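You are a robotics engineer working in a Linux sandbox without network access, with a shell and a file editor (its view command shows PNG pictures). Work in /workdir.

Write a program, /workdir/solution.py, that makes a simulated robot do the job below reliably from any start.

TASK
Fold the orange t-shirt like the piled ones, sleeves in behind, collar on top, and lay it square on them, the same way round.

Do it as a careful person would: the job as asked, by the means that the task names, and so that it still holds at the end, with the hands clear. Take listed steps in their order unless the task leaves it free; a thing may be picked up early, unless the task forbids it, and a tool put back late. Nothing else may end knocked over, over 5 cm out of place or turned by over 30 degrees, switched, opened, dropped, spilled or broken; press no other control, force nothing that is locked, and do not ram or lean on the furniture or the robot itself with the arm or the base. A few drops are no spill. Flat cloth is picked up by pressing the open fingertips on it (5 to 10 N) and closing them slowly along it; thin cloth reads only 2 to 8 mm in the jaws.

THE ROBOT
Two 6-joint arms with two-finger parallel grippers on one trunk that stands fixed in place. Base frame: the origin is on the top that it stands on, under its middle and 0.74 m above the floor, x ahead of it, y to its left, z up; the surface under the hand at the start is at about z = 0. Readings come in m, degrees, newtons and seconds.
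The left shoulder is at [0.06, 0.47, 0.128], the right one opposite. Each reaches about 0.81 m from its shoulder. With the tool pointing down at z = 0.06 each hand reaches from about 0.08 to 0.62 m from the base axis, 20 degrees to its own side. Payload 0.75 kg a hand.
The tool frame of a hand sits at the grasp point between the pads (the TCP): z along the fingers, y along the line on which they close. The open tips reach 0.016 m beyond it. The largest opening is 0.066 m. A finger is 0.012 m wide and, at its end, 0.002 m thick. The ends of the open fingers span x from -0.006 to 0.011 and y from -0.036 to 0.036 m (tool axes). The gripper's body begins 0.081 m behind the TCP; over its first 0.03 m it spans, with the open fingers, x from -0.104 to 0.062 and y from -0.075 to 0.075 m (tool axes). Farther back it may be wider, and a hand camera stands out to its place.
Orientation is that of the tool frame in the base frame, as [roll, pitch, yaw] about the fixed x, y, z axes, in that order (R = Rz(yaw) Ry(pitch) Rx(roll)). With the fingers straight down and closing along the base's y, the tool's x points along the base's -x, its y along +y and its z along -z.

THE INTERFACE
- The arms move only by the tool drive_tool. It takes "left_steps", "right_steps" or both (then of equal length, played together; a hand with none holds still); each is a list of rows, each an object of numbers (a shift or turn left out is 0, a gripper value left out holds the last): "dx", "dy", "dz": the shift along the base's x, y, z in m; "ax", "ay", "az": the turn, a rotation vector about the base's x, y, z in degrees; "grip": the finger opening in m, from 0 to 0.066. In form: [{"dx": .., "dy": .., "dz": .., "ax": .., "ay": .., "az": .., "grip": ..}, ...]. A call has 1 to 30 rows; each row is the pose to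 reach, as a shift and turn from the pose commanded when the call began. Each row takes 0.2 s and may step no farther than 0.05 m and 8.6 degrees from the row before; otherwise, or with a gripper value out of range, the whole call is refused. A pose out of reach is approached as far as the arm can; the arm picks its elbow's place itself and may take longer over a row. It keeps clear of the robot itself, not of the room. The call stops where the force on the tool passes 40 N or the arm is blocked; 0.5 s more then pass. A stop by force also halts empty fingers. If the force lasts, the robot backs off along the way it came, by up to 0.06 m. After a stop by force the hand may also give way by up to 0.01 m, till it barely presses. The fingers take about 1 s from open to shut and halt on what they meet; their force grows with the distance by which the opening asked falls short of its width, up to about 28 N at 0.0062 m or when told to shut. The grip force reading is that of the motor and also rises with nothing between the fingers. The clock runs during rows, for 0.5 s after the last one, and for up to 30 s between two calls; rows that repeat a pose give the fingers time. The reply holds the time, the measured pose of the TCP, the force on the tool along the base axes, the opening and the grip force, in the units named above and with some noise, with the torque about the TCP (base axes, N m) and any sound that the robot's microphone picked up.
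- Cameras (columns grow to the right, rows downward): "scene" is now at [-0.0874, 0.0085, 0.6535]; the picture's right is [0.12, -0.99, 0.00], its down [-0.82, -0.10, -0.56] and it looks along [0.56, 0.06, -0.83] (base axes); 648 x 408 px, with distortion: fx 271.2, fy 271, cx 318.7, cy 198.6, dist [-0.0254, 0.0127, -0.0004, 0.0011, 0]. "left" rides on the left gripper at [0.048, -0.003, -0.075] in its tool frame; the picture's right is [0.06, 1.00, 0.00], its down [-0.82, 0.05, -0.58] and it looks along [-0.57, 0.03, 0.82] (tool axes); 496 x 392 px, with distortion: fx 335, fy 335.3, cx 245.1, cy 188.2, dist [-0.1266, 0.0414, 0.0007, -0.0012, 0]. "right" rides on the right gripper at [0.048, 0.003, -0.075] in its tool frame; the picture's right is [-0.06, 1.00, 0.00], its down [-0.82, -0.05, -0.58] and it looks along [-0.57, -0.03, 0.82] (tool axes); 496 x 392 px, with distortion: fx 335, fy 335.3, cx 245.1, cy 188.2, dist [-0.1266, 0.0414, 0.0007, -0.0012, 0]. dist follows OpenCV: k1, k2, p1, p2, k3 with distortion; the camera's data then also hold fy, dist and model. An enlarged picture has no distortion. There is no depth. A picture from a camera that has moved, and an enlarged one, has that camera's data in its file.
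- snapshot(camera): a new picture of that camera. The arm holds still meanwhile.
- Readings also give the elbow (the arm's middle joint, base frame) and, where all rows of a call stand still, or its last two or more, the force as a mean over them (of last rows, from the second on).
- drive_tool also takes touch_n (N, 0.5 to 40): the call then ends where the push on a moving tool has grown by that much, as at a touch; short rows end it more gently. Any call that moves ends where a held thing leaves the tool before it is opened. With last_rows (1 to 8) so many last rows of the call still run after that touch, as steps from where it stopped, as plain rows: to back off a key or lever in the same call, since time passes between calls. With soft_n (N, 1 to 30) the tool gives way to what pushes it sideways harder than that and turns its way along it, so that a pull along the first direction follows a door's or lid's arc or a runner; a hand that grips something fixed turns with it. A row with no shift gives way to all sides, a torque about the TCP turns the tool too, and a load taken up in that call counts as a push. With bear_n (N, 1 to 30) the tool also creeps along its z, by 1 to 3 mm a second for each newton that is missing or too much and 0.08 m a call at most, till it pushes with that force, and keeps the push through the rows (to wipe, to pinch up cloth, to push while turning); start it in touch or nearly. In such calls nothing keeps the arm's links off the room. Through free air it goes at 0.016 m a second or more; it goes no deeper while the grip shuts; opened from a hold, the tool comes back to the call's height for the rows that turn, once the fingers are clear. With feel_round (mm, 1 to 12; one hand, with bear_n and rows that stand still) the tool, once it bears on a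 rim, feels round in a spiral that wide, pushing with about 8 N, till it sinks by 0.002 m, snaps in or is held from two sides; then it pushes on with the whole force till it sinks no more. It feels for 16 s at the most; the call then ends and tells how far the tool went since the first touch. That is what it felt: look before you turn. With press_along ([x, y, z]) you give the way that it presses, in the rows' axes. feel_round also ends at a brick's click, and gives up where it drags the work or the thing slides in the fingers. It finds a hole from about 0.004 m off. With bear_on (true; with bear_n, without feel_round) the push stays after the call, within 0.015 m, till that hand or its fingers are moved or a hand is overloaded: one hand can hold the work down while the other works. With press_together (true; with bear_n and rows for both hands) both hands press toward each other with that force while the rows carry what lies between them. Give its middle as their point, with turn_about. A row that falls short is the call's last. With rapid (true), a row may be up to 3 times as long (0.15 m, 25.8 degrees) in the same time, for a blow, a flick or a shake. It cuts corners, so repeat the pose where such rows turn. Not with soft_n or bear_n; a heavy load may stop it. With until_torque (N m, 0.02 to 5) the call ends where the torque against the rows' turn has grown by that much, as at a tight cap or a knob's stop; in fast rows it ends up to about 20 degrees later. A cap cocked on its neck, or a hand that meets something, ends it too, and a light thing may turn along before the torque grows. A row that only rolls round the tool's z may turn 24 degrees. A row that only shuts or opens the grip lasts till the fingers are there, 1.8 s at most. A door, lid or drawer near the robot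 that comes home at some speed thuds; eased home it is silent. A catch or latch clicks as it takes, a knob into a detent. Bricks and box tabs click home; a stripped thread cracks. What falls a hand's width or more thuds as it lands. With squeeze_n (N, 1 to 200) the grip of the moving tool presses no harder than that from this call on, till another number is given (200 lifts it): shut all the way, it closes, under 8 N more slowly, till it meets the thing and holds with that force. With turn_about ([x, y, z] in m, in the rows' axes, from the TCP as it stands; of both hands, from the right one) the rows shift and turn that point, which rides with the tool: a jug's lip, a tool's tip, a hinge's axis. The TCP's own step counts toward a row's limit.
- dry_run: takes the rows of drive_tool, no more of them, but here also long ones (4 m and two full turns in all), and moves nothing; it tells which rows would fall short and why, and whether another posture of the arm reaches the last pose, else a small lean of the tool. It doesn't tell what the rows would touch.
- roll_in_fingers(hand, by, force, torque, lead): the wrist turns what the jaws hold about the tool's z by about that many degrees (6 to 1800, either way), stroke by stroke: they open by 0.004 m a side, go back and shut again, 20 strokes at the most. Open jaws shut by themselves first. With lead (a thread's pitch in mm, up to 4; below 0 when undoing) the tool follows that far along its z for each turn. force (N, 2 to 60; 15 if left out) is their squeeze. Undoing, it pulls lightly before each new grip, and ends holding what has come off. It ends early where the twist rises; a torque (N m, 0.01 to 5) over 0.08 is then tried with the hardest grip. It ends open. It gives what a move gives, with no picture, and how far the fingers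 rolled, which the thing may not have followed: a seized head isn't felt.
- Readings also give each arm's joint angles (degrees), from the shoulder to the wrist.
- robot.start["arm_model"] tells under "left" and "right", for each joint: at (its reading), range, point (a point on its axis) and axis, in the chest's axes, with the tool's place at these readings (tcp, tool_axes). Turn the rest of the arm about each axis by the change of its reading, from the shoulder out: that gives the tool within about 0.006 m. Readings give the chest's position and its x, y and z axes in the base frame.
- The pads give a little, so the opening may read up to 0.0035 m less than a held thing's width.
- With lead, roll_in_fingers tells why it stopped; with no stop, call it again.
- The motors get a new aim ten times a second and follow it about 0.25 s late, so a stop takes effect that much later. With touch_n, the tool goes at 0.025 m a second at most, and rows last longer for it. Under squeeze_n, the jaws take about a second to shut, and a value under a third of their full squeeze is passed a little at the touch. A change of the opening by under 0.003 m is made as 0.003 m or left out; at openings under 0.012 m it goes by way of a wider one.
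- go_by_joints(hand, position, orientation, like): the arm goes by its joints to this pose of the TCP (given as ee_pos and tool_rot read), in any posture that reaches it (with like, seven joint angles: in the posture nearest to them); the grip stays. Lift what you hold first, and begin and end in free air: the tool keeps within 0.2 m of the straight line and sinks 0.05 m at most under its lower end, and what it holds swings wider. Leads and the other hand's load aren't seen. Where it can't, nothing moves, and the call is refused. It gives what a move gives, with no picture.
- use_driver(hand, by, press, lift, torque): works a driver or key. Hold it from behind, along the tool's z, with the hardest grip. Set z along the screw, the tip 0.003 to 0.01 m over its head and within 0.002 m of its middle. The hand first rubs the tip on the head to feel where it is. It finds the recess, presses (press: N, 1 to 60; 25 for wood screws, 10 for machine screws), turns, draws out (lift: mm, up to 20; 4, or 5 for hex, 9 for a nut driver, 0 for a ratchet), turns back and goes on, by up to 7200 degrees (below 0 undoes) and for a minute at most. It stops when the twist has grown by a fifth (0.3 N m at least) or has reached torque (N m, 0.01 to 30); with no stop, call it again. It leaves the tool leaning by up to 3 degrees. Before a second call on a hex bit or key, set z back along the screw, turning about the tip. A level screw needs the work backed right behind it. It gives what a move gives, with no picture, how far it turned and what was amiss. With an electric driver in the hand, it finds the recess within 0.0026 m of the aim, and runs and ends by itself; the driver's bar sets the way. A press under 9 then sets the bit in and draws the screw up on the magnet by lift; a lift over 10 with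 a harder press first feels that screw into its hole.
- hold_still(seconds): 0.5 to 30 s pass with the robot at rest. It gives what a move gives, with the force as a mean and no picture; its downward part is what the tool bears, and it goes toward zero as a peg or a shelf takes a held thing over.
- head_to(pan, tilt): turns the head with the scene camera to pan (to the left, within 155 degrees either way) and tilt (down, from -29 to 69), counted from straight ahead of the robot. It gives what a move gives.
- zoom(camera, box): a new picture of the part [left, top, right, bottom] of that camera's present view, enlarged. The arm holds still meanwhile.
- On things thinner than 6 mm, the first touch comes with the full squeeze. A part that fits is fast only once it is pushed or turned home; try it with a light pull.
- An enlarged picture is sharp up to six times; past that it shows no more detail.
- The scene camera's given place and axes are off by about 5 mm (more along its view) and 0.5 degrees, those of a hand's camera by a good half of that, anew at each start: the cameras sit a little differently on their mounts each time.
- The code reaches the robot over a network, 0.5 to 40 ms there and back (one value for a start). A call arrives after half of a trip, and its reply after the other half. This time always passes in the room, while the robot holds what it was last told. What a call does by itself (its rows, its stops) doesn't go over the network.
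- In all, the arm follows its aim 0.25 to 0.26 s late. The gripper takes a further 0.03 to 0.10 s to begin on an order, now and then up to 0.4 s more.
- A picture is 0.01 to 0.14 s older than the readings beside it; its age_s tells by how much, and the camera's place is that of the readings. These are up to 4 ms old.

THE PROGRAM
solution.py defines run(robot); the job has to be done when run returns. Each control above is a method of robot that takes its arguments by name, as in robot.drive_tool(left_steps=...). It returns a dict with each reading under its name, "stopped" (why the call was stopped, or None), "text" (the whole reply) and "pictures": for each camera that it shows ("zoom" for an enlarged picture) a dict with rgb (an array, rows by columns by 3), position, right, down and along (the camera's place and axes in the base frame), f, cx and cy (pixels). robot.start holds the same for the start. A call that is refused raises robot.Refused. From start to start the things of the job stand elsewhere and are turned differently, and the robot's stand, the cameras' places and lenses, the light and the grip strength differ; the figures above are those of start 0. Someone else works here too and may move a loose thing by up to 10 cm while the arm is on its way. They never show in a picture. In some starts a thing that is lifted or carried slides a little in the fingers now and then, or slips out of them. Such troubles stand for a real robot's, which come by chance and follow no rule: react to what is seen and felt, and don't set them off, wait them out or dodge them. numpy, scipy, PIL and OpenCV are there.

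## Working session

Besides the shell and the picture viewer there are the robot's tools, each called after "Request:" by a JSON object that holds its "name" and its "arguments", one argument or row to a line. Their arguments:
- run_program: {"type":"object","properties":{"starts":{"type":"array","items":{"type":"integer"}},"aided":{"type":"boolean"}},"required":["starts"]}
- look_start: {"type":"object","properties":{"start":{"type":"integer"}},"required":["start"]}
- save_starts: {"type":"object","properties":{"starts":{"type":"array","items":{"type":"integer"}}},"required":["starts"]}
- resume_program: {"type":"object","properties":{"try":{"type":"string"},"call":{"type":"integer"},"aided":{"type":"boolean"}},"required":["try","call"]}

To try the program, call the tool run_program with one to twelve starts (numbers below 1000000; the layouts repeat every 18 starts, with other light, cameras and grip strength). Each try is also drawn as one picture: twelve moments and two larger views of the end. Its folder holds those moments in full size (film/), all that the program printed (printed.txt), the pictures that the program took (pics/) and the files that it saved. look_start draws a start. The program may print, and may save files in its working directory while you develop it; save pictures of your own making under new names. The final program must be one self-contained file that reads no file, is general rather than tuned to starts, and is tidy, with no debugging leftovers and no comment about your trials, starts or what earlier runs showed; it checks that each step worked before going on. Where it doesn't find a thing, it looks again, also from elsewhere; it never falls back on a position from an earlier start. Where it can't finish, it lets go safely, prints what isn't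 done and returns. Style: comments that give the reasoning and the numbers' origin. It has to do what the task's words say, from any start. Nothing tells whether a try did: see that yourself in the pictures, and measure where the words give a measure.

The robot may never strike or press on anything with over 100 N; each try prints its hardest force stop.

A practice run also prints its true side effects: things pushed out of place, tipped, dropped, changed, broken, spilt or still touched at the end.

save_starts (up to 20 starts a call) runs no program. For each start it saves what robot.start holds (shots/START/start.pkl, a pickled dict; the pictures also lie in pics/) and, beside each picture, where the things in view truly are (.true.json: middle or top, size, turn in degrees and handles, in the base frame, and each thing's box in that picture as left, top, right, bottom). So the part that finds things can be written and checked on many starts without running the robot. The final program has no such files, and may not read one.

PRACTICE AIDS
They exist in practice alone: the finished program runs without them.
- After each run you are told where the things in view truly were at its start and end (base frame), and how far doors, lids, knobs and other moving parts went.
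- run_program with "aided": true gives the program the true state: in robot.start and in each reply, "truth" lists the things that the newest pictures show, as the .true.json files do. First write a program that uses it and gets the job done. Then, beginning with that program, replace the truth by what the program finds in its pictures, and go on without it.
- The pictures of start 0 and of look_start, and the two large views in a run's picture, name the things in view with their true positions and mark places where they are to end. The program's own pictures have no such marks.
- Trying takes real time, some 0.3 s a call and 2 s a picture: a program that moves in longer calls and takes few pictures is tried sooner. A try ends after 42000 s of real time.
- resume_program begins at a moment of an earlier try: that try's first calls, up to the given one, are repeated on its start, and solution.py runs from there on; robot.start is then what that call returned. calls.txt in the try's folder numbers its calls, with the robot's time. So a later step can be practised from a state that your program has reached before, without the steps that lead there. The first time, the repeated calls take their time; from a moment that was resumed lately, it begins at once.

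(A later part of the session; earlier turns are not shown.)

```bash
cd /workdir && cat dev/part3.py
```

```text
# ---------------------------------------------------------------- the job

class Grip:
    """A place on the cloth's edge to be taken between one finger on the cloth and one on the table.

    out points off the cloth there; near a corner, end points to the other edge, which is sought from inset inside the first and
    kept margin away; with exact, that is checked again once the fingers rest. The inner finger lands deep inside. tilt raises it by
    the cloth's thickness, so that the outer one scrapes the table and gets under the edge.
    """

    def __init__(self, point, out, wish, end=None, margin=0.018, deep=0.026, tilt=2.5, inset=0.04, exact=False, dark=DARK):
        self.point, self.out, self.wish, self.end = np.array(point), out, wish, end
        self.margin, self.deep, self.tilt, self.inset, self.exact, self.dark = margin, deep, tilt, inset, exact, dark


class Job:
    def __init__(self, robot):
        self.robot, self.arms = robot, Arms(robot)
        self.pile = self.top_shirt = self.home = None
        self.pile_top = PILE_TOP
        # The map and mask of the thing last measured, and each camera's last picture.
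        self.sight, self.view = None, {}
        self.mount = {h: mount_error(robot.start['pictures'][h], self.arms.pos(h), self.arms.rot(h), self.arms.width(h)) for h in HANDS}
        # By how much the pile ends turned beyond the pushing hand's reading, for pushes to its left and right; learnt as it goes.
        self.veer = {1: 2.0, -1: 0.0}

    # ------------------------------------------------------------ looking

    def scene(self):
        self.view['scene'] = self.robot.snapshot(camera='scene')['pictures']['scene']
        return self.view['scene']

    def close_up(self, hand, point, z=0.006):
        cam = self.robot.snapshot(camera=hand)['pictures'][hand]
        self.view[hand] = dict(cam, position=cam['position'] + self.arms.rot(hand).apply(self.mount[hand]))
        return Plan(self.view[hand], z, point - 0.14, point + 0.14, 0.001)

    def find_pile(self):
        """Measure the pile. The outline that faces the camera is the lowest shirt's rounded edge; the rest is the edge of its top."""
        # At first it is told from the loose shirt by being the patch of cloth far to the right.
        near = np.array([0.4, -0.6]) if self.pile is None else self.pile.origin
        angles = np.arange(-30, 31, 15) if self.pile is None else self.pile.angle + np.array([-15, 0, 15])
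        for pan in (0.6 * azimuth(near), azimuth(near), 0.3 * azimuth(near)):
            self.robot.head_to(pan=pan, tilt=46)
            cam = self.scene()
            plans = Plan(cam, 0.012), Plan(cam, self.pile_top)
            masks = [min(plan.blobs(), key=lambda b: np.linalg.norm(plan.xy[b].mean(0) - near), default=None) for plan in plans]
            if masks[0] is None or masks[1] is None:
                continue
            low, top = plans[0].rim(masks[0], True), plans[1].rim(masks[1], False)
            centre = plans[1].xy[masks[1]].mean(0)
            fit, share = fit_outline(PILED, np.r_[low, top], angles, centre, np.r_[np.ones(len(low)), np.full(len(top), 0.25)])
            if share > 0.45:
                self.pile, self.sight = fit, (plans[0], masks[0])
                self.top_shirt = fit_outline(PILED, top, [fit.angle], centre)[0] or fit
                return self.pile
        raise Failed('the pile cannot be made out')

    def sightings(self, z):
        """From one head position after another, the map and the mask of the largest patch of cloth that is not the pile."""
        for pan in (0, 20, -15):
            self.robot.head_to(pan=pan, tilt=50)
            plan = Plan(self.scene(), z)
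            blobs = [b for b in plan.blobs() if np.linalg.norm(plan.xy[b].mean(0) - self.pile.origin) > 0.2]
            if blobs:
                self.sight = plan, max(blobs, key=np.sum)
                yield self.sight

    def loose_shirt(self):
        for plan, mask in self.sightings(0.006):
            frame, share = fit_outline(LOOSE, plan.rim(mask), range(-60, 61, 30), plan.xy[mask].mean(0))
            if share > 0.7:
                return frame
        raise Failed('the loose shirt cannot be made out')

    def shape(self, collar_about, z=0.006, straight=1.0):
        for plan, mask in self.sightings(z):
            return Shape(plan, mask, collar_about, straight)
        raise Failed('the shirt is not to be seen')

    def half_folded(self):
        """The shirt with its far side still spread. That side is straight for 0.33 from the hem."""
        return self.shape(90, straight=0.33)

    def packet(self, collar_about):
        shape = self.shape(collar_about, 0.012)
        if not 0.3 < shape.length < 0.42:
            raise Failed('the shirt is not folded to the size of the pile')
        return shape

    def on_pile(self, pile):
        """The y of the laid shirt's left and right side and the place of its collar, in the pile's frame; None for what is hidden."""
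        cam = self.view['scene']
        corners = project(cam, np.array([at(pile.world((x, y)), PILE_FULL) for x in (-0.23, 0.23) for y in (-0.22, 0.22)]))
        box = np.clip([corners.min(0), corners.max(0)], 0, cam['rgb'].shape[1::-1])
        cam = self.robot.zoom(camera='scene', box=[int(v) for v in box.ravel()])['pictures']['zoom']
        plan = Plan(cam, PILE_FULL, pile.origin - 0.3, pile.origin + 0.3, 0.001)
        sides = []
        for sign in (1, -1):
            found = plan.trace(np.arange(0.02, 0.101, 0.01), lambda x: pile.world((x, sign * PILE_SIDE)), sign * pile.y, 0.06, 0.09)
            sides.append(sign * (PILE_SIDE + np.median(found[:, 1])) if len(found) >= 4 else None)
        across = np.arange(-0.15, 0.151, 0.004)
        head = 0.15 + np.array([plan.edge(pile.world((0.15, y)), pile.x, 0.06, 0.06) for y in across], float)
        collar = find_collar(across, np.nan_to_num(head, nan=0.09))[::-1] if np.isfinite(head).mean() > 0.6 else None
        return *sides, collar

    def unmoved(self):
        """Just before a touch: has cloth appeared beside the thing last measured, where the table was bare?"""
        before, mask = self.sight
        distance = ndimage.distance_transform_edt(~mask) * before.step
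        bare = before.seen & (ndimage.distance_transform_edt(~before.cloth) * before.step > 0.008) & (distance < 0.1)
        new = ndimage.binary_opening(Plan(self.scene(), before.z).cloth & bare, iterations=1)
        # That area is a shift of 0.012 of the shortest side, less the 0.008 left for noise.
        if new.sum() * before.step ** 2 > 0.0012:
            raise Again('something was moved while the arm was on its way')

    # ------------------------------------------------------------ handling

    def park(self, hands=HANDS):
        """Hands up and over their own shoulders, out of the scene camera's view of the table."""
        arms = self.arms
        rise = {h: arms.pose(h, at(arms.tip(h), max(arms.tip(h)[2], 0.12)), arms.rot(h), (1, 1)) for h in hands}
        # From close to the robot the straight way would graze the arm's own foot.
        short = 0.21 - min(rise[h][0][0] for h in hands)
        out = {h: arms.pose(h, at(arms.tip(h) + (short, 0, 0), max(arms.tip(h)[2], 0.12)), rise[h][1], (1, 1)) for h in hands}
        away = {h: (np.array([0.24, 0.56 if h == 'left' else -0.56, 0.3]), pointing(0)) for h in hands}
        arms.follow([rise, out, away] if short > 0.01 else [rise, away], speed=0.24)

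    def bear(self, hands, force, rows=5):
        """Creep down until the fingers press with about that force."""
        arms = self.arms
        for _ in range(3):
            arms.still(hands, [{}] * rows, bear_n=force, press_along=PRESS_DOWN)
            if all(0.5 * force < arms.push(h) < force + 6 for h in hands):
                return
            rows = 3

    def slide(self, now, goal, spots, top=0.012, spread=0.0):
        """Press on the cloth at spots (in now) and slide it over the smooth table to goal, drawing the hands apart by spread."""
        arms = self.arms
        poses = lambda z: {h: arms.pose(h, at(now.world(spots[h]), z), pointing(now.angle), (1, 1)) for h in spots}
        arms.follow([poses(top + 0.045)], speed=0.24, grip=0.012)
        self.unmoved()
        arms.follow([poses(top - 0.002)])
        self.bear(spots, 3, 6)
        held = {h: now.local(arms.tip(h)) for h in spots}
        apart = {h: spread / 2 * unit(azimuth(held[h] - np.mean(list(held.values()), 0))) for h in spots}
        path = []
        for f in (0.25, 0.5, 0.75, 1):
            frame = now.toward(goal, f)
            places = {h: at(frame.world(held[h] + min(1, 2 * f) * apart[h]), arms.tip(h)[2]) for h in spots}
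            path.append({h: arms.pose(h, places[h], pointing(frame.angle), (1, 1)) for h in spots})
        arms.follow(path, speed=0.15, bear_n=3, press_along=PRESS_DOWN)
        self.park()

    @staticmethod
    def viewing(xy, z, rot):
        """Where the fingertips stand, at height z, for the hand's camera to have xy between them in its picture."""
        eye, ray = rot.apply([0.048, 0, -0.075 - TIP]), rot.apply([-0.45, 0, 0.89])
        ahead = (eye - ray * (z + eye[2]) / ray[2])[:2]
        return at(xy - ahead * min(1.0, 0.05 / max(np.linalg.norm(ahead), 1e-6)), z)

    def aim(self, grips, opening, check):
        """Find each grip's edge with the hand's own camera, from two heights; returns the places and turns for the fingertips.

        The hand truly points some degrees off its reading. That makes the edge seem to shift between the two pictures, taken 0.1 apart
        along the fingers, and so the shift tells the tilt to take out.
        """
        arms = self.arms
        centre = lambda g: g.point + (opening / 2 - g.deep) * g.out
        # The edge is sought 0.03 or more from a corner, which may be rounded; a corner farther off has to be in the picture too.
        probe = lambda g: g.point - (0.0 if g.end is None else max(0.0, 0.03 - g.margin) * g.end)
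        middle = lambda g: centre(g) + (0.0 if g.end is None else 0.6 * max(0.0, g.margin - 0.03) * g.end)
        rot = {h: arms.touching(h, centre(g), leaned(g.wish, g.tilt, azimuth(-g.out))) for h, g in grips.items()}
        view = lambda h: self.viewing(middle(grips[h]), 0.04, rot[h])
        arms.follow([{h: arms.pose(h, view(h) - 0.1 * rot[h].apply(UP), rot[h], (1, 1)) for h in grips}], speed=0.24, grip=0.066)
        if check:
            self.unmoved()
        far = {}
        for h, g in grips.items():
            plan = self.close_up(h, g.point)
            if g.end is not None:
                along = plan.edge(g.point - g.inset * g.out, g.end, 0.08 - g.margin, 0.06 + g.margin, dark=g.dark)
                if along is not None and abs(along - g.margin) > 0.012:
                    g.point = g.point + (along - g.margin) * g.end
            far[h] = plan.edge(probe(g), g.out, 0.065, 0.06)
            g.point = g.point + (far[h] or 0.0) * g.out
        arms.follow([{h: arms.pose(h, view(h), rot[h], (1, 1)) for h in grips}], speed=0.24)
        poses = {}
        for h, g in grips.items():
            plan = self.close_up(h, g.point)
            near = plan.edge(probe(g), g.out, 0.035, 0.04)
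            if near is None and far[h] is None:
                raise Again('the edge of the cloth is not where it was seen')
            slope = 0.0 if None in (near, far[h]) else float(np.clip(-near / 0.1, -0.12, 0.12))
            g.point = g.point + (near or 0.0) * g.out
            if g.end is not None:
                along = plan.edge(g.point - (g.deep - 0.008) * g.out, g.end, 0.04 - g.margin, 0.04 + g.margin, dark=g.dark)
                if along is not None:
                    g.point = g.point + (along - g.margin) * g.end
            # The same tilt shifts the fingers once more over the 0.036 that they still have to go down.
            poses[h] = (centre(g) - 0.036 * slope * g.out, leaned(rot[h], np.degrees(slope), azimuth(g.out)))
        return poses

    def off_corner(self, hand, grip, opening):
        """The shift that fingers resting beside a corner still lack.

        A leaning hand's camera looks so flatly at the table that each millimetre by which the hand's height is misread moves the
        corner by two. The touch tells that height, so the last picture is read again with it.
        """
        finger = self.arms.pos(hand) + self.arms.rot(hand).apply(CORNER)
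        plan = Plan(self.view[hand], finger[2] + 0.003, finger[:2] - 0.14, finger[:2] + 0.14, 0.001)
        along = plan.edge(finger[:2] - 0.012 * grip.out, grip.end, 0.04, 0.07)
        shift = (0.0 if along is None else along - grip.margin) * grip.end
        across = plan.edge(finger[:2] + shift - 0.005 * grip.end, grip.out, 0.02, 0.03)
        return shift + (0.0 if across is None else across + opening / 2 - grip.deep) * grip.out

    def touch_down(self, grips, poses, opening):
        arms = self.arms
        down = lambda z: [{h: tcp(at(xy, z + opening / 2 * np.radians(grips[h].tilt)), rot) for h, (xy, rot) in poses.items()}]
        arms.follow(down(0.03), speed=0.1, grip=opening)
        arms.follow(down(0.003), speed=0.1)
        self.bear(grips, PINCH_FORCE, 4)
        for h in (h for h in grips if grips[h].exact):
            for _ in range(2):
                shift = self.off_corner(h, grips[h], opening)
                if np.linalg.norm(shift) < 0.005:
                    break
                tip, rot = arms.tip(h) + at(shift, 0), poses[h][1]
                arms.follow([arms.shifted([h], 0.05 * UP)], speed=0.15)
                arms.follow([{h: tcp(tip + 0.02 * UP, rot)}], speed=0.1)
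                arms.follow([{h: tcp(tip, rot)}], speed=0.1)
                self.bear([h], PINCH_FORCE, 4)

    def grasp(self, grips, check=True):
        arms = self.arms
        # After a miss: first a deeper bite, then less tilt, then more.
        for deeper, steeper in ((0, 0), (0.006, 0), (0, -3), (0.004, 6)):
            for g in grips.values():
                g.deep, g.tilt = g.deep + deeper, g.tilt + steeper
            # The outer finger lands 0.014 clear of the edge.
            opening = max(g.deep for g in grips.values()) + 0.014
            self.touch_down(grips, self.aim(grips, opening, check), opening)
            before, check = {h: arms.tip(h) for h in grips}, False
            if arms.still(grips, [{'grip': 0.0}], bear_n=PINCH_FORCE, press_along=PRESS_DOWN):
                arms.still(grips, [{'grip': 0.0}])
            grips = {h: g for h, g in grips.items() if arms.width(h) < EMPTY}
            if not grips:
                return
            for h, g in grips.items():
                # A hand that was drawn off the cloth as it shut stood on its outer finger alone.
                if (arms.tip(h) - before[h])[:2] @ g.out > 0.15 * opening:
                    g.tilt -= 5
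            arms.follow([arms.shifted(grips, 0.05 * UP)])
        raise Again('the fingers do not get hold of the cloth')

    def carry(self, path, speed=0.2):
< truncated lines 258-456 >
...ape.frame, shape.collar
            if missing < 0.014 + 0.004 * rounds or missing > 0.13:
                break
            if missing < 0.055 - 0.03 * rounds:
                self.slide(frame, frame, {'left': (x + 0.04, y - 0.05), 'right': (x + 0.02, shape.foot + 0.05)}, 0.006, missing + 0.02)
            else:
                # A pleat this deep would lie under the pressing finger, so the shirt is drawn by its edges, beside the collar and at the hem.
                way = {'left': frame.y, 'right': -frame.y}
                places = {'left': (x + 0.1, y - 0.02), 'right': (x + 0.06, shape.foot)}
                self.grasp({h: Grip(frame.world(places[h]), way[h], pointing(frame.angle), deep=0.022) for h in HANDS})
                pulled = {h: arms.tip(h) + at((missing / 2 + 0.008) * way[h], 0.025) for h in HANDS}
                self.carry([{h: arms.pose(h, pulled[h], pointing(frame.angle)) for h in HANDS}], 0.1)
                self.release()
            shape = self.half_folded()
        # Quite flat, it covers 0.26 square metres at this stage.
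        if shape.length < SHIRT_LENGTH - 0.05 or shape.area < 0.235:
            raise Failed('the shirt does not lie flat')

    def second_side(self):
        """Fold the far side in, held by the sleeve's upper edge and the hem's corner."""
        arms, top, hem = self.arms, 'left', 'right'
        shape = self.half_folded()
        if shape.width(shape.foot + 0.05) < 0.34:
            raise Failed('the far side does not lie spread')
        # The shoulder is 0.214 from the centre line, so 0.285 is half way along the sleeve, whose edge faces about 59 degrees off x.
        frame = shape.frame
        x, _, head = shape.profile(0)
        station = min(shape.collar[0] + 0.285, x[-1] - 0.022)
        near = np.abs(x - station + 0.01) < 0.025
        edge = np.polyfit(x[near], head[near], 1)
        out = frame.angle + np.clip(90 + np.degrees(np.arctan(edge[0])), 45, 65)
        yaws = {top: out - 90, hem: frame.angle + 90}
        self.grasp({top: Grip(frame.world((station, np.polyval(edge, station))), unit(out), pointing(yaws[top])),
                    hem: Grip(shape.edge_point(1, shape.corner(1) + 0.018), shape.outward(1), pointing(yaws[hem]), -frame.y)})
        # At the shoulder the width aimed at gives way by half to keeping the collar in the middle.
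        y = shape.collar[1] - 0.04
        aim = {top: (shape.collar[0] - shape.side(-1, y)) / 2 + 0.75 * TOP_WIDTH, hem: HEM_WIDTH}
        ends = frame.world([(shape.side(-1, y) + aim[top], y), (shape.side(-1, shape.foot) + aim[hem], shape.foot)])
        line = Frame(ends[0], azimuth(ends[0] - ends[1]) - 90)
        held = {h: line.local(arms.tip(h)) for h in HANDS}
        # Folding mirrors the sleeve's slanting edge in the fold line, and its hand turns half of that way along. The slack sleeve
        # takes a little more pull than the mirror image asks for, the taut hem a little less.
        turn, lean, pull = {top: wrap(line.angle - out), hem: 0.0}, {top: 30, hem: 0}, {top: 1.05, hem: 0.87}
        more = dict.fromkeys(HANDS, 0.0)

        def tips(across, up, part, low=0.018):
            """Hands at those shares of their flap's width from the fold line and above the table, part of the way through their turn."""
            poses = {}
            for h in HANDS:
                place = line.world((across * held[h][0] * (pull[h] if across < 0 else 1) - more[h], held[h][1]))
                wish = leaned(pointing(yaws[h] + part * turn[h]), lean[h] * max(0.0, 2 * part - 1), line.angle)
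                poses[h] = arms.pose(h, at(place, low + up * held[h][0]), wish, (1, 1))
            return poses

        # The arc stays inside the flap's reach, so that the shirt is not dragged along.
        self.carry([tips(0.95, 0.15, 0.05), tips(0.55, 0.55, 0.25), tips(0, 0.8, 0.5), tips(-0.35, 0.45, 0.75), tips(-0.6, 0.15, 1)])
        # As on the first side, the flap is stopped short and measured. The fold's loop spreads 0.004 when let go.
        width = width_line(Plan(self.scene(), 0.008), line, -0.27, 0.0, np.arange(-0.06, -0.62, -0.03))
        for h, y in ((top, -0.06), (hem, -0.6)):
            excess = 0.15 * held[h][0] if width is None else np.polyval(width, y) + 0.004 - aim[h]
            more[h] = float(np.clip(2 * excess, 0, 0.6 * held[h][0]))
        self.carry([tips(-0.6, 0.12, 1), tips(-0.6, 0, 1, 0.022)], 0.12)
        self.release()

    def line_up(self):
        """Slide the strip to the left, until both hands reach its hem, and draw it to its full length."""
        goal = Frame((0.305, -0.035), -4)
        for distance, angle in ((0.02, 4), (0.045, 8), (0.06, 10)):
            shape = self.shape(90)
            if shape.width(0) > TOP_WIDTH + 0.05:
                raise Failed('the sides are not folded in')
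            now = Frame(shape.frame.world(((shape.side(1, shape.foot) + shape.side(-1, shape.foot)) / 2, shape.foot)), shape.frame.angle)
            if now.near(goal, distance, angle):
                return
            spread = float(np.clip(SHIRT_LENGTH - shape.length, 0.005, 0.03))
            self.slide(now, goal, {'left': (0, shape.length - 0.12), 'right': (0, 0.05)}, 0.012, spread)

    def halve(self):
        """Fold the hem up to just below the shoulders."""
        arms = self.arms
        shape = self.shape(86)
        if shape.length < 0.58:
            raise Failed('the shirt does not lie at full length')
        along, wish = shape.frame.y, pointing(shape.frame.angle)
        self.grasp({h: Grip(shape.on_foot(sign, 0.022), -along, wish, shape.outward(sign), margin=0.022, tilt=9)
                    for h, sign in zip(HANDS, (-1, 1))})
        frame = Frame((arms.tip('left') + arms.tip('right')) / 2, azimuth(along))
        # The hands keep their places along the strip as they took them, since squaring them up by their readings would skew the hem.
        ahead, side = ({h: frame.local(arms.tip(h))[k] for h in HANDS} for k in (0, 1))
        tips = lambda x, z, stiff=(1, 3): {h: arms.pose(h, at(frame.world((x + ahead[h], side[h])), z), wish, stiff) for h in HANDS}
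        # Lifting the hem 0.44 up and over to y = -0.22 tows the collar back into the right hand's reach, 0.39 behind the hands.
        back = -0.22 - frame.origin[1]
        self.carry([tips(-0.01, 0.05), tips(0.6 * back, 0.22), tips(back, 0.44)])
        picture, guess = self.scene(), back + 0.389
        collar = collar_line(Plan(picture, 0.006), frame, guess, np.arange(-0.12, 0.121, 0.015), 0.1) or guess
        # The towed end strays sideways, so the frame is turned about the hands to point at it. Its folded sides are 0.03 thick.
        plan = Plan(picture, 0.015)
        sides = [[plan.edge(frame.world((collar - below, sign * 0.135)), sign * frame.y, 0.07, 0.07) for sign in (1, -1)]
                 for below in np.arange(0.055, 0.12, 0.01)]
        strays = [(near - far) / 2 for near, far in sides if None not in (near, far)]
        turned = frame.angle + np.degrees(np.median(strays or [0.0]) / (collar - 0.06 - back))
        frame = Frame(frame.world((back, 0)) - back * unit(turned), turned)
        # The left hand leads a little, as slack on the near side would stand open at the fold.
        lead = {'left': 0.003, 'right': -0.003}
        ahead = {h: ahead[h] + lead[h] for h in HANDS}
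        # Fingers 0.056 below the collar's tips hide the hem behind the shoulders and leave the packet as long as the pile.
        goal = collar - 0.056
        self.carry([tips(goal - 0.33, 0.33), tips(goal - 0.16, 0.19, (1, 2)), tips(goal - 0.04, 0.06, (1, 1))])
        # Each hand ends by the shoulder that its own camera sees, which lays the hem parallel to the shoulders.
        for h in HANDS:
            plan = self.close_up(h, frame.world((collar, side[h])))
            seen = collar_line(plan, frame, collar, side[h] + np.sign(side[h]) * np.arange(-0.06, 0.011, 0.01), 0.04)
            if seen is not None:
                ahead[h] = seen - collar + lead[h]
        self.carry([tips(goal, 0.024, (1, 1))], 0.1)
        self.release(at(0.03 * along, 0.01))

    def aside(self):
        """Slide the packet to the left, to leave the middle to the pile. The right hand still reaches its folded end there."""
        goal = Frame((0.305, 0.262), 13)
        for distance, angle in ((0.02, 4), (0.04, 9), (0.05, 12)):
            frame = self.packet(95).frame
            if frame.near(goal, distance, angle):
                return
            self.slide(frame, goal, {'left': (0.06, 0.095), 'right': (-0.06, -0.12)}, 0.018)

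    def fetch(self):
        self.move_pile(in_reach_of_both, 1.5)

    def place(self):
        """Lift the packet by its folded end and lay it over onto the pile, collar first, which turns its front up."""
        arms, sign = self.arms, {'left': 1, 'right': -1}
        self.find_pile()
        pile, shape, grips = self.top_shirt, self.packet(103), {}
        # Bites 0.05 from the sides hold the flaps shut. The grippers' long sides then face each other, so the hands lean apart;
        # turned askew, both do so nearer to their shoulders. The packet's sides lie in the hands' shade.
        askew = 10
        for h, apart in zip(HANDS, (18, 24)):
            yaw = shape.frame.angle + 90 + sign[h] * 90 + askew
            grips[h] = Grip(shape.on_foot(sign[h], 0.05), -shape.frame.y, leaned(pointing(yaw), apart, yaw), shape.outward(sign[h]),
                            margin=0.05, deep=FOOT_GRIP, tilt=12, inset=0.025, dark=SHADE)
        self.grasp(grips)
        start = Frame((arms.tip('left') + arms.tip('right')) / 2, shape.frame.angle)
        span = np.linalg.norm(arms.tip('left') - arms.tip('right'))
        lean = {h: np.degrees(np.arcsin(-sign[h] * arms.rot(h).apply(UP)[:2] @ start.x)) for h in HANDS}
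        hang = shape.length - FOOT_GRIP

        def tips(where, y, z, tilt=0.0, part=1.0):
            """Hands across a Frame, tilted about the fold. As the packet rises they part by 0.01 and lean out to keep it spread."""
            poses = {}
            for h in HANDS:
                inward = where.angle + 90 + sign[h] * 90
                wish = leaned(leaned(pointing(inward), lean[h] + part * 12, inward), tilt, where.angle - 90)
                position, rot = arms.pose(h, at(where.world((sign[h] * (span + part * 0.01) / 2, y)), z), wish)
                poses[h] = position, rot * Rotation.from_euler('z', -askew, degrees=True)
            return poses

        high = hang + PILE_TOP + 0.035
        self.carry([tips(start, 0.01, 0.06, 0, 0), tips(start, 0.035, 0.17, 0, 0.3), tips(start, 0.05, 0.28, 0, 0.6), tips(start, 0.05, high)])
        # The arm hides too much of the pile now for a fine measure, but not for seeing that it has been moved.
        before = self.pile
        if not self.find_pile().near(before, 0.02, 6):
            pile = self.top_shirt
        self.pile_top = PILE_FULL
        # The packet is swung in from the left and trails, so it is aimed a little to the right. Laying it again loosens the flaps,
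        # so that is done only where it lands so far off that an edge may miss the 0.025 allowed.
        hanging, sideways = Frame(start.world((0, 0.05)), start.angle), -0.007
        for allowed in (0.015, 0.02, np.inf):
            # The bite takes up 0.014 of its depth. A miss, measured 0.22 from the hands, is partly a shift and partly a turn.
            end = Frame(pile.world((PILE_FOOT + FOOT_GRIP - 0.014, 0.6 * sideways)), pile.angle + 90 + np.degrees(0.4 * sideways / 0.22))
            # The collar is set down 0.025 too far out, so that the last of the laying draws the shirt taut.
            first = Frame(end.world((0, -hang - 0.025)), end.angle)
            self.carry([tips(hanging.toward(first, f), 0, high) for f in (0.25, 0.5, 0.75, 1)], 0.15)
            over = lambda x, z: tips(end, -x, PILE_TOP + z, 16)
            down = [over(hang + 0.015, hang + 0.005), over(0.83 * hang, 0.9 * hang), over(0.52 * hang, 0.63 * hang),
                    over(0.2 * hang, 0.31 * hang), over(0.035, 0.06)]
            self.carry(down, 0.12)
            self.carry([over(-self.beyond_foot(pile), 0.018)], 0.1)
            # Where the shirt falls short of a side the pile shows instead, so the outline moves by less than the shirt does.
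            left, right, _ = self.on_pile(pile)
            miss = 0.0 if None in (left, right) else 0.6 * (left + right) + 0.002
            if abs(miss) < allowed:
                break
            # Merely hanging it again takes out part of the miss.
            self.carry([*down[::-1], tips(first, 0, high)], 0.12)
            hanging, sideways = first, float(np.clip(sideways - 0.7 * miss, -0.03, 0.03))
        self.release(at(-0.035 * pile.x, 0.006))
        left, right, collar = self.on_pile(pile)
        if len(known([left, right, collar])) < 3:
            raise Failed('it cannot be made out there')
        if np.abs([left - PILE_SIDE, right + PILE_SIDE, collar[0] - PILE_TIPS, collar[1] - (left + right) / 2]).max() > 0.025:
            raise Failed('its sides or its collar are more than 0.025 m off')

    def beyond_foot(self, pile):
        """How much farther out the hands' own cameras see the pile's foot, which takes out the errors of the arms' readings."""
        found = []
        for h, sign in zip(HANDS, (1, -1)):
            plan = self.close_up(h, pile.world((PILE_FOOT, sign * 0.11)), 0.03)
            foot = plan.trace(np.arange(0.07, 0.125, 0.01), lambda y: pile.world((PILE_FOOT, sign * y)), -pile.x, 0.03, 0.035)
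            found.append(np.median(foot[:, 1]) if len(foot) else None)
        return np.mean(known(found) or [0.0])

    def restore(self):
        """Push the pile back to where it stood: well within the 0.05 and 30 degrees allowed."""
        if self.home:
            self.move_pile(around(self.home, 0.026, 14), 1.6)

    def attempt(self, step):
        for tries_left in (2, 1, 0):
            try:
                return step()
            except Again as why:
                if not tries_left:
                    raise
                print(f'Beginning {step.__name__} again: {why}.')
                self.let_go()

    def achieve(self, aim, *steps):
        """Take the steps in turn; where one fails, let go and say so."""
        try:
            for step in steps:
                self.attempt(step)
        # A shirt too crumpled to measure leaves the fits without data, which numpy reports with these errors.
        except (Failed, self.robot.Refused, ValueError, IndexError, TypeError) as why:
            print(f'Not done: {aim}; {why}.')
            self.let_go()
        else:
            print(f'Done: {aim}.')


def run(robot):
    job = Job(robot)
    job.park()
    job.achieve('fold the shirt and lay it square on the pile', job.make_room, job.first_side, job.smooth, job.second_side,
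                job.line_up, job.halve, job.aside, job.fetch, job.place)
    job.achieve('leave the pile in its place', job.restore)
```

```bash
cd /workdir && cat dev/t2.py; echo ------; cat dev/mock.py; echo -----; cat dev/util.py; ls dev runs | head -150
```

```text
import sys; sys.path.insert(0,'/workdir/dev')
import mock,sol,rig; from sol import *
rig.log=print
half=np.array([(-0.143,-0.63),(0.2485,-0.63),(0.2485,-0.25),(0.31,-0.25),(0.373,-0.11),(0.214,0),(0.093,0.043),(0.077,0.06),(0.04,0.038),(-0.04,0.038),(-0.077,0.06),(-0.093,0.043),(-0.143,0.025)])
sleeve=np.array([(-0.1,0),(-0.2,-0.08),(-0.17,-0.22),(-0.1,-0.25)])
for v,pile in [(dict(),Frame((0.47,-0.68),-19)),(dict(margin=0.06,pinch=0.7,taper=0.02,relay=-1),Frame((0.39,-0.645),19)),(dict(margin=0.045,relay=0.011),Frame((0.44,-0.41),0))]:
    P.update(v); print('=====',v)
    m=mock.Mock(); job=Job(rig.Spy(m) if len(sys.argv)>1 else m); m.pile=[(pile.world(PILED),0.039)]
    m.polys=[(Frame((0.44,-0.22 if pile.origin[1]<-0.5 else -0.02),5).world(LOOSE),0.006)]
    old,olds=job.slide,job.shove
    def slide(now,goal,*a,**k):
        old(now,goal,*a,**k); m.polys=[(goal.world(now.local(q)),z) for q,z in m.polys]
        if len(a)>2 and now is goal: m.polys=[(f.world(half),0.006),(f.world(sleeve),0.006)]
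    def shove(*a):
        goal=olds(*a); m.pile=[(goal.world(PILED),m.pile[0][1]),(goal.world(PILED),0.005),(goal.world(PILED),0.02)]; return goal
    job.slide,job.shove=slide,shove
    oldr=job.release
    def release(*a):
        oldr(*a)
        if sys._getframe(1).f_code.co_name=='smooth': m.polys=[(f.world(half),0.006),(f.world(sleeve),0.006)]
    job.release=release
    olde=job.shorten_sleeve
    def shorten():
        m.polys=[(np.array([(0.17,0.23),(0.5,0.29),(0.5,0.0),(0.2,0.05)]),0.006)]; olde()
        g=Frame((0.27,0.3),0); m.polys=[(g.world(half*[1,1]-[0.01,0]),0.006)]
    job.shorten_sleeve=shorten
    job.park(); job.make_room(); job.first_side(); print('-- second')
    f=Frame((0.308,0.26),0); m.polys=[(f.world(half*[1,0.96]),0.006),(f.world(sleeve),0.006)]; job.smooth(); m.polys.pop(); job.second_side(); print('-- halve')
    m.polys=[(Frame((0.308,0.35),0).world(mock.strip(0.143,0.143,0.69)),0.006)]; job.line_up(); job.halve()
    m.polys=[(Frame((0.32,0.17),-4).world(mock.strip(0.14,0.14,0.35)),0.006)]
    for n in ('aside','fetch','place','restore'):
        print('--',n); getattr(job,n)()
        if n=='place': m.polys=[]; m.pile[0]=(m.pile[0][0],0.06)
    print('t',m.t)
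------
import sys,pickle,numpy as np,cv2
sys.path.insert(0,'/workdir/dev')
from scipy.spatial.transform import Rotation as Rot
def ik(sh,p,R):
    w=p-R.apply([0,0,0.2])-sh; az=np.arctan2(w[1],w[0]); r=np.hypot(w[0],w[1]); d=np.linalg.norm(w); a,b=0.306,0.30
    if d>a+b-0.005: return 'far %.3f'%d
    el=np.degrees(np.pi-np.arccos((a*a+b*b-d*d)/(2*a*b))); up=np.arctan2(w[2],r)+np.arccos((a*a+d*d-b*b)/(2*a*d))
    j2=90-np.degrees(up)-10   # from vertical, approx offset
    fa=up-np.radians(el); f=np.array([np.cos(az)*np.cos(fa),np.sin(az)*np.cos(fa),np.sin(fa)]); z=R.apply([0,0,1])
    j6=np.degrees(np.arccos(np.clip(f@z,-1,1)))
    side=np.array([-np.sin(az),np.cos(az),0]); n=np.cross(f,z); n/=np.linalg.norm(n)+1e-9
    j5=np.degrees(np.arctan2(np.cross(side,n)@f,side@n)); y=R.apply([0,1,0]); j7=np.degrees(np.arctan2(np.cross(n,y)@z,n@y))
    out=[]
    if j6>120: out.append('pitch %.0f'%j6)
    if j6<15: out.append('wrist straight %.0f'%j6)
    if abs(j7)>160: out.append('roll %.0f'%j7)
    if abs(j5)>120: out.append('j5 %.0f'%j5)
    if j2<-70 or el>165: out.append('j2 %.0f el %.0f'%(j2,el))
    return ' '.join(out)
BALLS=np.array([(-0.09,0,-0.112,0.03),(-0.05,0,-0.13,0.018),(0.05,0,-0.078,0.014)]+[(x,y,-0.093,0.018) for x in(-0.02,0.02) for y in(-0.06,-0.03,0,0.03,0.06)]+[(0,0,z,0.032) for z in(-0.13,-0.165,-0.2)]+[(0,0,-0.04,0.022)])
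def balls(sh,p,R):
    w=p-R.apply([0,0,0.2])-sh; az=np.arctan2(w[1],w[0]); r=np.hypot(w[0],w[1]); d=min(np.linalg.norm(w),0.6); a,b=0.306,0.30
    up=np.arctan2(w[2],r)+np.arccos((a*a+d*d-b*b)/(2*a*d)); el=a*np.array([np.cos(az)*np.cos(up),np.sin(az)*np.cos(up),np.sin(up)])
    arm=[(*(sh+el+(w-el)*f),0.035) for f in np.linspace(0,1,8)]
    return np.vstack([np.c_[p+R.apply(BALLS[:,:3]),BALLS[:,3]],arm])
class Mock:
    class Refused(Exception): pass
    def __init__(s,n=8):
        s.start=pickle.load(open(f'/workdir/shots/{n}/start.pkl','rb')); s.t=0; s.polys=[]
        s.p={h:np.array(s.start[h+'_ee_pos']) for h in('left','right')}; s.R={h:Rot.from_euler('xyz',s.start[h+'_tool_rot'],degrees=True) for h in s.p}
        s.w=dict.fromkeys(s.p,0.066); s.f=dict.fromkeys(s.p,0); s.head=(0,50)
    def reply(s):
        r=dict(stopped=None,text='',t=round(s.t,1))
        for h in s.p: r.update({h+'_ee_pos':s.p[h].copy(),h+'_tool_rot':s.R[h].as_euler('xyz',degrees=True),h+'_width':s.w[h],h+'_gripper_force':28,h+'_wrist_force':[0,0,s.f[h]]})
        return r
    def head_to(s,pan,tilt): s.head=(pan,tilt); s.t+=1; return s.reply()
    def zoom(s,**k): return s.reply()
    def hold_still(s,seconds): s.t+=seconds; return s.reply()
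    def drive_tool(s,**k):
        import traceback
        who='.'.join([f.name for f in traceback.extract_stack()[-6:-1] if f.name not in('drive','follow','still','<module>')][-2:])
        SH={h:np.array([0.06,0.47 if h=='left' else -0.47,0.128]) for h in s.p}
        base={h:(s.p[h],s.R[h]) for h in s.p}; hs=[h for h in s.p if k.get(h+'_steps')]; n=len(k[hs[0]+'_steps']); assert n<=30
        bad={h:[] for h in s.p}; gap=(9,); pole=(9,); low=(9,); own=(9,)
        for i in range(n):
            for h in hs:
                r=k[h+'_steps'][i]; p0,R0=base[h]
                p=p0+[r.get(a,0) for a in('dx','dy','dz')]; R=Rot.from_rotvec([r.get(a,0) for a in('ax','ay','az')],degrees=True)*R0
                assert np.linalg.norm(p-s.p[h])<=0.05 and np.degrees((R*s.R[h].inv()).magnitude())<=8.6
                s.p[h],s.R[h]=p,R
                if 'grip' in r: assert 0<=r['grip']<=0.066; s.w[h]=max(r['grip'],0.0065)
                e=ik(SH[h],p,R)
                if e: bad[h].append(f'{p.round(2)} {e}')
                s.f[h]=k.get('bear_n',0)
            B={h:balls(SH[h],s.p[h],s.R[h]) for h in s.p}; L,R_=B['left'],B['right']
            d=np.linalg.norm(L[:,None,:3]-R_[None,:,:3],axis=-1)-L[:,None,3]-R_[None,:,3]
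            gap=min(gap,(round(d.min(),3),np.unravel_index(d.argmin(),d.shape),tuple(s.p['left'].round(2)),tuple(s.p['right'].round(2))))
            for h in hs:
                d=np.hypot(B[h][:,0],B[h][:,1])-B[h][:,3]-np.where(B[h][:,2]<0.12,0.055,0.03); pole=min(pole,(round(d.min(),3),h,int(d.argmin()),tuple(s.p[h].round(2))))
                d=np.linalg.norm(B[h][:16,:3]-np.c_[np.tile(SH[h][:2],(16,1)),np.clip(B[h][:16,2],0,0.2)],axis=1)-B[h][:16,3]-0.06; own=min(own,(round(d.min(),3),h,int(d.argmin()),tuple(s.p[h].round(2))))
                d=B[h][:13,2]-B[h][:13,3]; low=min(low,(round(d.min(),3),h,int(d.argmin()),tuple(s.p[h].round(2))))
        f=lambda t:str(t).replace('np.float64','').replace('np.int64','')
        for h in hs:
            if bad[h]: print('   !!',who,h,len(bad[h]),bad[h][0],'...',bad[h][-1])
        if gap[0]<0.035: print('   !! gap',who,f(gap))
        if pole[0]<0.03: print('   !! pole',who,f(pole))
        if own[0]<0.03: print('   !! own base',who,f(own))
        if low[0]<0.03: print('   !! low',who,f(low))
        s.t+=0.5+0.2*n; return s.reply()
    def snapshot(s,camera):
        c=dict(s.start['pictures'][camera])
        if camera=='scene':
            R=Rot.from_euler('ZY',s.head,degrees=True); c.update(along=R.apply([1,0,0]),right=R.apply([0,-1,0]),down=R.apply([0,0,-1]))
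        else:
            R=s.R[camera]; c.update(position=s.p[camera]+R.apply([0.048,0,-0.075]),right=R.apply([0,1,0]),down=R.apply([-0.819,0,-0.574]),along=R.apply([-0.574,0,0.819]))
        c.pop('dist'); H,W=c['rgb'].shape[:2]; u,v=np.meshgrid(np.arange(W),np.arange(H))
        d=c['along']+((u-c['cx'])/c['f'])[...,None]*c['right']+((v-c['cy'])/c['fy'])[...,None]*c['down']
        im=np.full((H,W,3),200,np.uint8)
        for poly,z in s.polys+getattr(s,'pile',[]):
            m=np.zeros((2400,2400),np.uint8); cv2.fillPoly(m,[((np.array(poly)+1.2)*1000).astype(np.int32)],1)
            t=(z-c['position'][2])/np.minimum(d[...,2],-1e-3); q=np.clip(((c['position']+t[...,None]*d)[...,:2]+1.2)*1000,0,2399).astype(int)
            im[m[q[...,1],q[...,0]]>0]=(200,100,52)
        c['rgb']=im; r=s.reply(); r['pictures']={camera:c}; return r
def strip(w0,w1,L):
    "x across, y to the collar (0 at the tips)"
    return np.array([(-w0,-L),(w1,-L),(w1,-0.036),(0.093,-0.017),(0.077,0),(0.04,-0.022),(-0.04,-0.022),(-0.077,0),(-0.093,-0.017),(-w0,-0.036)])
-----
import cv2,numpy as np,json,pickle
def load(path):
    p=json.load(open(path.replace('.png','.json')))
    p={k:(np.array(v) if isinstance(v,list) else v) for k,v in p.items()}
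    p['rgb']=cv2.imread(path)[:,:,::-1].copy()
    return p
def project(p,P):
    d=np.asarray(P,float)-p['position']
    z=d@p['along']; z=np.where(z>1e-3,z,np.nan)
    x=d@p['right']/z; y=d@p['down']/z
    if 'dist' in p:
        k1,k2,p1,p2,k3=p['dist']; r=x*x+y*y; s=1+k1*r+k2*r*r+k3*r**3
        x,y=x*s+2*p1*x*y+p2*(r+2*x*x), y*s+p1*(r+2*y*y)+2*p2*x*y
    return np.stack([p['f']*x+p['cx'],p.get('fy',p['f'])*y+p['cy']],-1)
def top(p,z=0,x=(-0.2,0.9),y=(-1.0,0.8),res=0.0015,grid=True):
    xs=np.arange(x[1],x[0],-res); ys=np.arange(y[1],y[0],-res)
    X,Y=np.meshgrid(xs,ys,indexing='ij')
    uv=np.nan_to_num(project(p,np.stack([X,Y,np.full_like(X,z)],-1)),nan=-10).astype(np.float32)
    im=cv2.remap(p['rgb'],uv[...,0],uv[...,1],cv2.INTER_CUBIC)[:,:,::-1].copy()
    if grid:
        o=im.copy()
        for gx in np.arange(np.ceil(x[0]*10)/10,x[1],0.1):
            r=int(round((x[1]-gx)/res)); cv2.line(o,(0,r),(im.shape[1],r),(255,0,0),1); cv2.putText(im,f'{gx:.1f}',(2,r-2),0,0.4,(255,0,0),1); cv2.putText(o,f'{gx:.1f}',(2,r-2),0,0.4,(255,0,0),1)
        for gy in np.arange(np.ceil(y[0]*10)/10,y[1],0.1):
            c=int(round((y[1]-gy)/res)); cv2.line(o,(c,0),(c,im.shape[0]),(255,0,0),1); cv2.putText(im,f'{gy:.1f}',(c+2,12),0,0.4,(255,0,0),1); cv2.putText(o,f'{gy:.1f}',(c+2,12),0,0.4,(255,0,0),1)
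        im=cv2.addWeighted(im,0.75,o,0.25,0)
    return im
dev:
__pycache__
after.py
apex.py
ev.py
feas.py
fin.py
final.py
flap.py
grid.py
hangv.py
held.py
home.py
laid.py
lib.py
loosev.py
marg.py
marg2.py
mock.py
mont.py
own.py
part1.py
part2.py
part3.py
ph.py
piles.py
pred.py
pushes.py
rig.py
seen.py
seg0.py
seg1.py
sheet.py
shift.py
sizes.py
skew.py
slv.py
sol.py
sol_007.py
sol_008.py
sol_009.py
sol_010.py
sol_012.py
sol_014.py
sol_015.py
sol_016.py
sol_017.py
sol_018.py
sol_019.py
sol_020.py
sol_common.py
st.py
t1.py
t2.py
t3.py
t4.py
t5.py
tilts.py
tipcal.py
tipcal2.py
tops.py
topv.py
tw.py
util.py
wrap_010.py
wrap_012.py
wrap_013.py
wrap_014.py
wrap_015.py
wrap_016.py
wrap_017.py
wrap_018.py
wrap_019.py
wrap_020.py

runs:
002_start1
003_start0
004_start0
005_start1
005_start14
005_start17
005_start6
005_start9
006_start1
006_start13
006_start14
006_start3
006_start6
006_start8
007_start0
007_start1
007_start13
007_start17
007_start3
007_start6
007_start8
007_start9
008_start0
008_start1
008_start13
008_start17
008_start2
008_start3
008_start6
008_start8
008_start9
009_start0
009_start1
009_start13
009_start17
009_start2
009_start3
009_start6
009_start8
009_start9
010_start0
010_start1
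010_start10
010_start11
010_start17
010_start2
010_start3
010_start4
010_start6
010_start7
010_start8
010_start9
011_start0
011_start1
011_start17
011_start4
011_start6
011_start9
012_start0
012_start1
012_start10
012_start13
012_start17
012_start2
012_start3
012_start4
012_start5
012_start6
012_start8
012_start9
013_start0
013_start1
013_start10
013_start13
```

```bash
cd /workdir && sed -n 255,460p dev/part3.py
```

```text
        raise Again('the fingers do not get hold of the cloth')

    def carry(self, path, speed=0.2):
        arms = self.arms
        # A stop with the cloth still in the fingers is passing: the last stop is made for once more.
        for stops in (path, path[-1:]):
            stopped = arms.follow(stops, speed=speed)
            if any(arms.width(h) < EMPTY for h in path[0]):
                raise Again('the cloth slipped out of the fingers')
            if not stopped:
                return
        raise Again(stopped)

    def release(self, sweep=None):
        """Let go. With sweep, the half-open fingers first leave toward the cloth's edge, which strokes the bite out flat."""
        arms = self.arms
        arms.still(HANDS, [{'grip': 0.035 if sweep is None else 0.02}])
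        if sweep is None:
            back = {h: arms.tip(h) - arms.rot(h).apply(0.05 * UP) + 0.02 * UP for h in HANDS}
            arms.follow([{h: arms.pose(h, back[h], arms.rot(h), (1, 1)) for h in HANDS}], grip=0.035)
        else:
            arms.follow([arms.shifted(HANDS, sweep)], speed=0.1)
            arms.follow([arms.shifted(HANDS, 0.06 * UP)], grip=0.035)
        self.park()

    def let_go(self):
        """Set down whatever is held and take the hands away."""
        arms = self.arms
        lower = {h: arms.pose(h, at(arms.tip(h), min(arms.tip(h)[2], 0.1)), arms.rot(h), (1, 1))
                 for h in HANDS if EMPTY < arms.width(h) < 0.011}
        if lower:
            arms.follow([lower], speed=0.15)
        self.release()

    # ------------------------------------------------------------ moving the pile

    def shove(self, length, bend):
        """Push the pile along one arc with the open fingers flat against its side; returns where it should be then."""
        arms, way = self.arms, np.sign(length)
        start = (*self.pile.origin, self.pile.angle)
        pile = lambda travel: Frame(arc(start, travel, bend)[:2], arc(start, travel, bend)[2])
        stretch = lambda hand, xy: np.linalg.norm(xy - arms.shoulder[hand][:2])
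        # The soft arm trails its aim by the 0.006.
        beside = lambda travel, lever, gap: pile(travel).world((lever, -way * (PILE_SIDE - 0.006 + gap)))
        # Friction under the pile asks for a lever of about its mean radius squared for each unit of bend. The push is steady as long
        # as that point lies between the fingertips, which leaves 0.02 to spare where the reach is short.
        lever = 0.018 * bend - 0.005
        if stretch('right', beside(0, lever, 0.04)) > 0.56:
            lever -= 0.015
        # A hand that leans out to reach would hang its body on the pile, so there the left one pushes first, fingertips leading.
        hand = 'left' if way < 0 and stretch('right', beside(0, lever, 0.04)) > 0.58 else 'right'
        travel = length
        while hand == 'left' and stretch(hand, beside(travel, lever, 0)) > 0.68 and abs(travel) > 0.04:
            travel -= way * 0.01

        def pose(travel, gap, z):
            yaw = pile(travel).angle + way * 90 - self.veer[way]
            return {hand: arms.pose(hand, at(beside(travel, lever, gap), z), leaned(pointing(yaw), 10, yaw), (3, 1))}

        arms.follow([pose(0, 0.04, 0.14)], speed=0.24, grip=0.066)
        self.unmoved()
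        for gap in (0.04, 0.07, 0.1):
            arms.follow([pose(0, gap, 0.1), pose(0, gap, 0.006)], speed=0.2, grip=0.066)
            self.bear([hand], 4)
            # On the table the fingertips read under 0.012; higher, they stand on something.
            if arms.tip(hand)[2] < 0.014:
                break
            arms.follow([arms.shifted([hand], 0.08 * UP)])
        else:
            raise Again('there is no room beside the pile')
        z = arms.tip(hand)[2]
        if hand == 'right':
            arms.follow([pose(f * travel, 0, z) for f in np.linspace(0, 1, 6)], speed=0.1, bear_n=4, press_along=PRESS_DOWN)
        else:
            # Fingers that lean this far would dig into the table, so they hover. The soft joints swallow 0.02 of the first lift.
            arms.follow([arms.shifted([hand], 0.028 * UP)], speed=0.1)
            for part in np.linspace(0, travel, 2 + int(abs(travel) / 0.04)):
                arms.follow([pose(part, 0, z + 0.007)], speed=0.1)
        self.pile = pile(travel)
        arms.follow([arms.shifted([hand], at(-gap * way * self.pile.y, up)) for gap, up in ((0.025, 0.012), (0.035, 0.13))])
        self.park([hand])
        return self.pile

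    def move_pile(self, miss, at_worst=1.0):
        """Push the pile until miss is under 1; after six pushes, under at_worst will do."""
        pile = self.find_pile()
        for pushes in range(10):
            if miss(*pile.origin, pile.angle) < (1.0 if pushes < 6 else at_worst):
                return
            length, bend = plan_push(pile, miss, self.arms.shoulder['right'])
            expected = self.shove(length, bend)
            self.home = self.home or pile
            pile = self.find_pile()
            if abs(length) > 0.1:
                self.veer[np.sign(length)] += 0.6 * np.clip(wrap(pile.angle - expected.angle), -5, 5)
        raise Failed('the pile does not go where it is pushed')

    # ------------------------------------------------------------ the steps

    def make_room(self):
        """Bring the loose shirt to where both hands reach its right end, and the pile out of the way of its hem."""
        self.find_pile()
        goal = Frame((0.30, 0.02), -19)
        for distance, angle in ((0.015, 4), (0.04, 9), (0.05, 12)):
            loose = self.loose_shirt()
            if loose.near(goal, distance, angle):
                break
            # Both spots lie where all three panels overlap.
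            self.slide(loose, goal, {'left': (0.037, 0.38), 'right': (0.035, 0.019)})
        # The hem will lie at y = -0.31, and the gripper that holds it reaches 0.05 farther.
        if self.pile.world(PILED)[:, 1].max() > -0.365:
            self.move_pile(around(Frame((self.pile.origin[0], -0.56), self.pile.angle), 0.045, 20))

    def take_side(self):
        """Take the loose shirt by its right side: the left hand at the cuff's upper corner, the right one at the hem's corner."""
        arms = self.arms
        loose = self.loose_shirt()
        # The sleeve's upper edge leaves the shoulder at -59 degrees and is 0.19 long. The sleeve's lower part is doubled under it,
        # so only a shallow bite near the cuff, where the sleeve is 0.04 wide, is sure to miss that part.
        sleeve = Frame(loose.origin, loose.angle - 59)
        self.grasp({'left': Grip(sleeve.world((0.175, 0)), -sleeve.y, pointing(sleeve.angle), sleeve.x,
                                 margin=0.015, deep=0.023, tilt=1.0, inset=0.02, exact=True)})
        # Lifting the sleeve bares the hem's corner, the last but one of LOOSE.
        lying = arms.shifted(['left'], 0.01 * UP)
        self.carry([arms.shifted(['left'], [0, 0.02, 0.06]), {'left': arms.pose('left', at(loose.world((0, 0.125)), 0.23), pointing(-70))}])
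        hem = Frame(loose.world((0.045, -0.094)), loose.angle - 6)
        try:
            self.grasp({'right': Grip(hem.origin, -hem.y, pointing(hem.angle), hem.x)}, False)
        except Again:
            self.park(['right'])
            arms.follow([lying])
            raise

    def shorten_sleeve(self):
        """Held at the cuff, the shoulder would hang in a pleat. So the sleeve is spread on bare table and taken again at half length."""
        arms = self.arms

        def tips(x, z, yaw, slack=0.0):
            """With the hem's corner 0.08 higher than the cuff and 0.505 from it, the sleeve's upper edge hangs straight down."""
            return {'left': arms.pose('left', np.array([x, 0.22 * (1 - slack), z]), pointing(yaw), (1, 5)),
                    'right': arms.pose('right', np.array([max(x, 0.21), -0.285 * (1 - slack), z + 0.08 - 0.8 * slack]), pointing(-90), (1, 5))}

        # Up and out opens the three panels; down and back lays the sleeve out behind the hand.
        self.carry([arms.shifted(HANDS, 0.05 * UP), tips(0.335, 0.32, -90, 0.17), tips(0.43, 0.41, -90), tips(0.54, 0.46, -90)])
        self.carry([tips(0.49, 0.33, -100), tips(0.24, 0.07, -150), tips(0.18, 0.02, -165)])
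        # The upper edge now runs away from the robot, 9 degrees to the left.
        line = Frame(arms.tip('left'), 9)
        arms.still(['left'], [{'grip': 0.035}])
        arms.follow([arms.shifted(['left'], 0.07 * UP)])
        arms.follow([{'left': arms.pose('left', at(line.world((0.12, 0)), 0.16), pointing(-171))}], grip=0.066)
        plan = self.close_up('left', line.world((0.08, 0)))
        found = plan.trace(np.arange(0.04, 0.121, 0.01), lambda t: line.world((t, 0)), line.y, 0.06, 0.11)
        if len(found) < 4:
            raise Failed('the sleeve does not lie spread')
        slope, offset = fit_line(*found.T)
        edge = Frame(line.world((0, offset)), line.angle + np.degrees(np.arctan(slope)))
        # The first grip was 0.168 from the shoulder.
        self.grasp({'left': Grip(edge.world((0.168 - SLEEVE_GRIP, 0)), edge.y, pointing(edge.angle + 180))}, False)

    def first_side(self):
        """Hang the shirt by its right side, lay it out on its front and fold the held side in over its back."""
        arms = self.arms
        self.take_side()
        self.shorten_sleeve()

        def tips(left, right, yaw=-90, lean=0.0):
            """Hands at those (x, z). The left one's fingertips lead toward the robot by lean, which keeps the sleeve from curling."""
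            wish = {'left': leaned(pointing(yaw), lean, 180), 'right': pointing(-90)}
            return {h: arms.pose(h, np.array([x, y[h], z]), wish[h], (1, 5)) for h, (x, z) in zip(HANDS, (left, right))}

        # A shoulder that swings behind the hanging shirt lands twisted. Then it is hung again, tauter and with the hem's corner higher.
        for again in range(3):
            # With the side level and taut, the grip on the sleeve is 0.556 along from the hem's corner and 0.047 above it.
            y, up = {'left': 0.266 + 0.005 * again, 'right': -0.29}, 0.047 - 0.02 * again
            # At this height the lower sleeve just clears the table.
            top = min(0.63, 0.66 - up)
            level = lambda x, z: tips((x, z + up), (x, z))
            self.carry([arms.shifted(HANDS, 0.05 * UP), tips((0.31, 0.2), (0.29, 0.22), -90 if again else -125), level(0.39, 0.38),
                        level(0.485, top - 0.03), level(0.578, top)])
            # Down and back at 45 degrees lays the hanging cloth out, up to the fold line at x = 0.13; then the flap goes up and over.
            self.carry([tips((0.535, 0.5 + up), (0.543, 0.5)), tips((0.19, 0.23 + up / 2), (0.221, 0.203)), tips((0.08, 0.17), (0.145, 0.135))])
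            self.carry([tips((0.06, 0.13), (0.133, 0.088)), tips((0.14, 0.1), (0.179, 0.054), lean=15),
                        tips((0.2, 0.038), (0.193, 0.024), lean=30)])
            plan = Plan(self.scene(), 0.008)
            shoulder = near_shoulder(plan)
            if shoulder and shoulder[1] < 0.011:
                break
        # The flap is stopped short, as it can be drawn farther but not pushed back. A fold moves by half of what the hand does.
        beside, across = TOP_WIDTH / 2 - COLLAR_HALF, (SHIRT_WIDTH + HEM_WIDTH) / 2
        width = width_line(plan, Frame((0.13, 0), 0), 0.0, across, np.arange(0.0, -0.29, -0.02))
        left = 0.2 + (0.07 if shoulder is None else np.clip(2 * (shoulder[0] - beside), 0, 0.12))
        right = 0.193 + (0.02 if width is None else np.clip(2 * (np.polyval(width, y['right']) - across), 0, 0.06))
        # The hands come down only at the end, or they would push the back along into a pleat.
        self.carry([tips((left, 0.038), (right, 0.024), lean=30), tips((left, 0.02), (right, 0.018), lean=30)], 0.12)
        self.release()

    def smooth(self):
        """Draw out a ridge across the shirt, which shows as missing length."""
        arms = self.arms
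        shape = self.half_folded()
        for rounds in range(3):
            missing, frame, (x, y) = SHIRT_LENGTH - shape.length, shape.frame, shape.collar
            if missing < 0.014 + 0.004 * rounds or missing > 0.13:
                break
            if missing < 0.055 - 0.03 * rounds:
                self.slide(frame, frame, {'left': (x + 0.04, y - 0.05), 'right': (x + 0.02, shape.foot + 0.05)}, 0.006, missing + 0.02)
```

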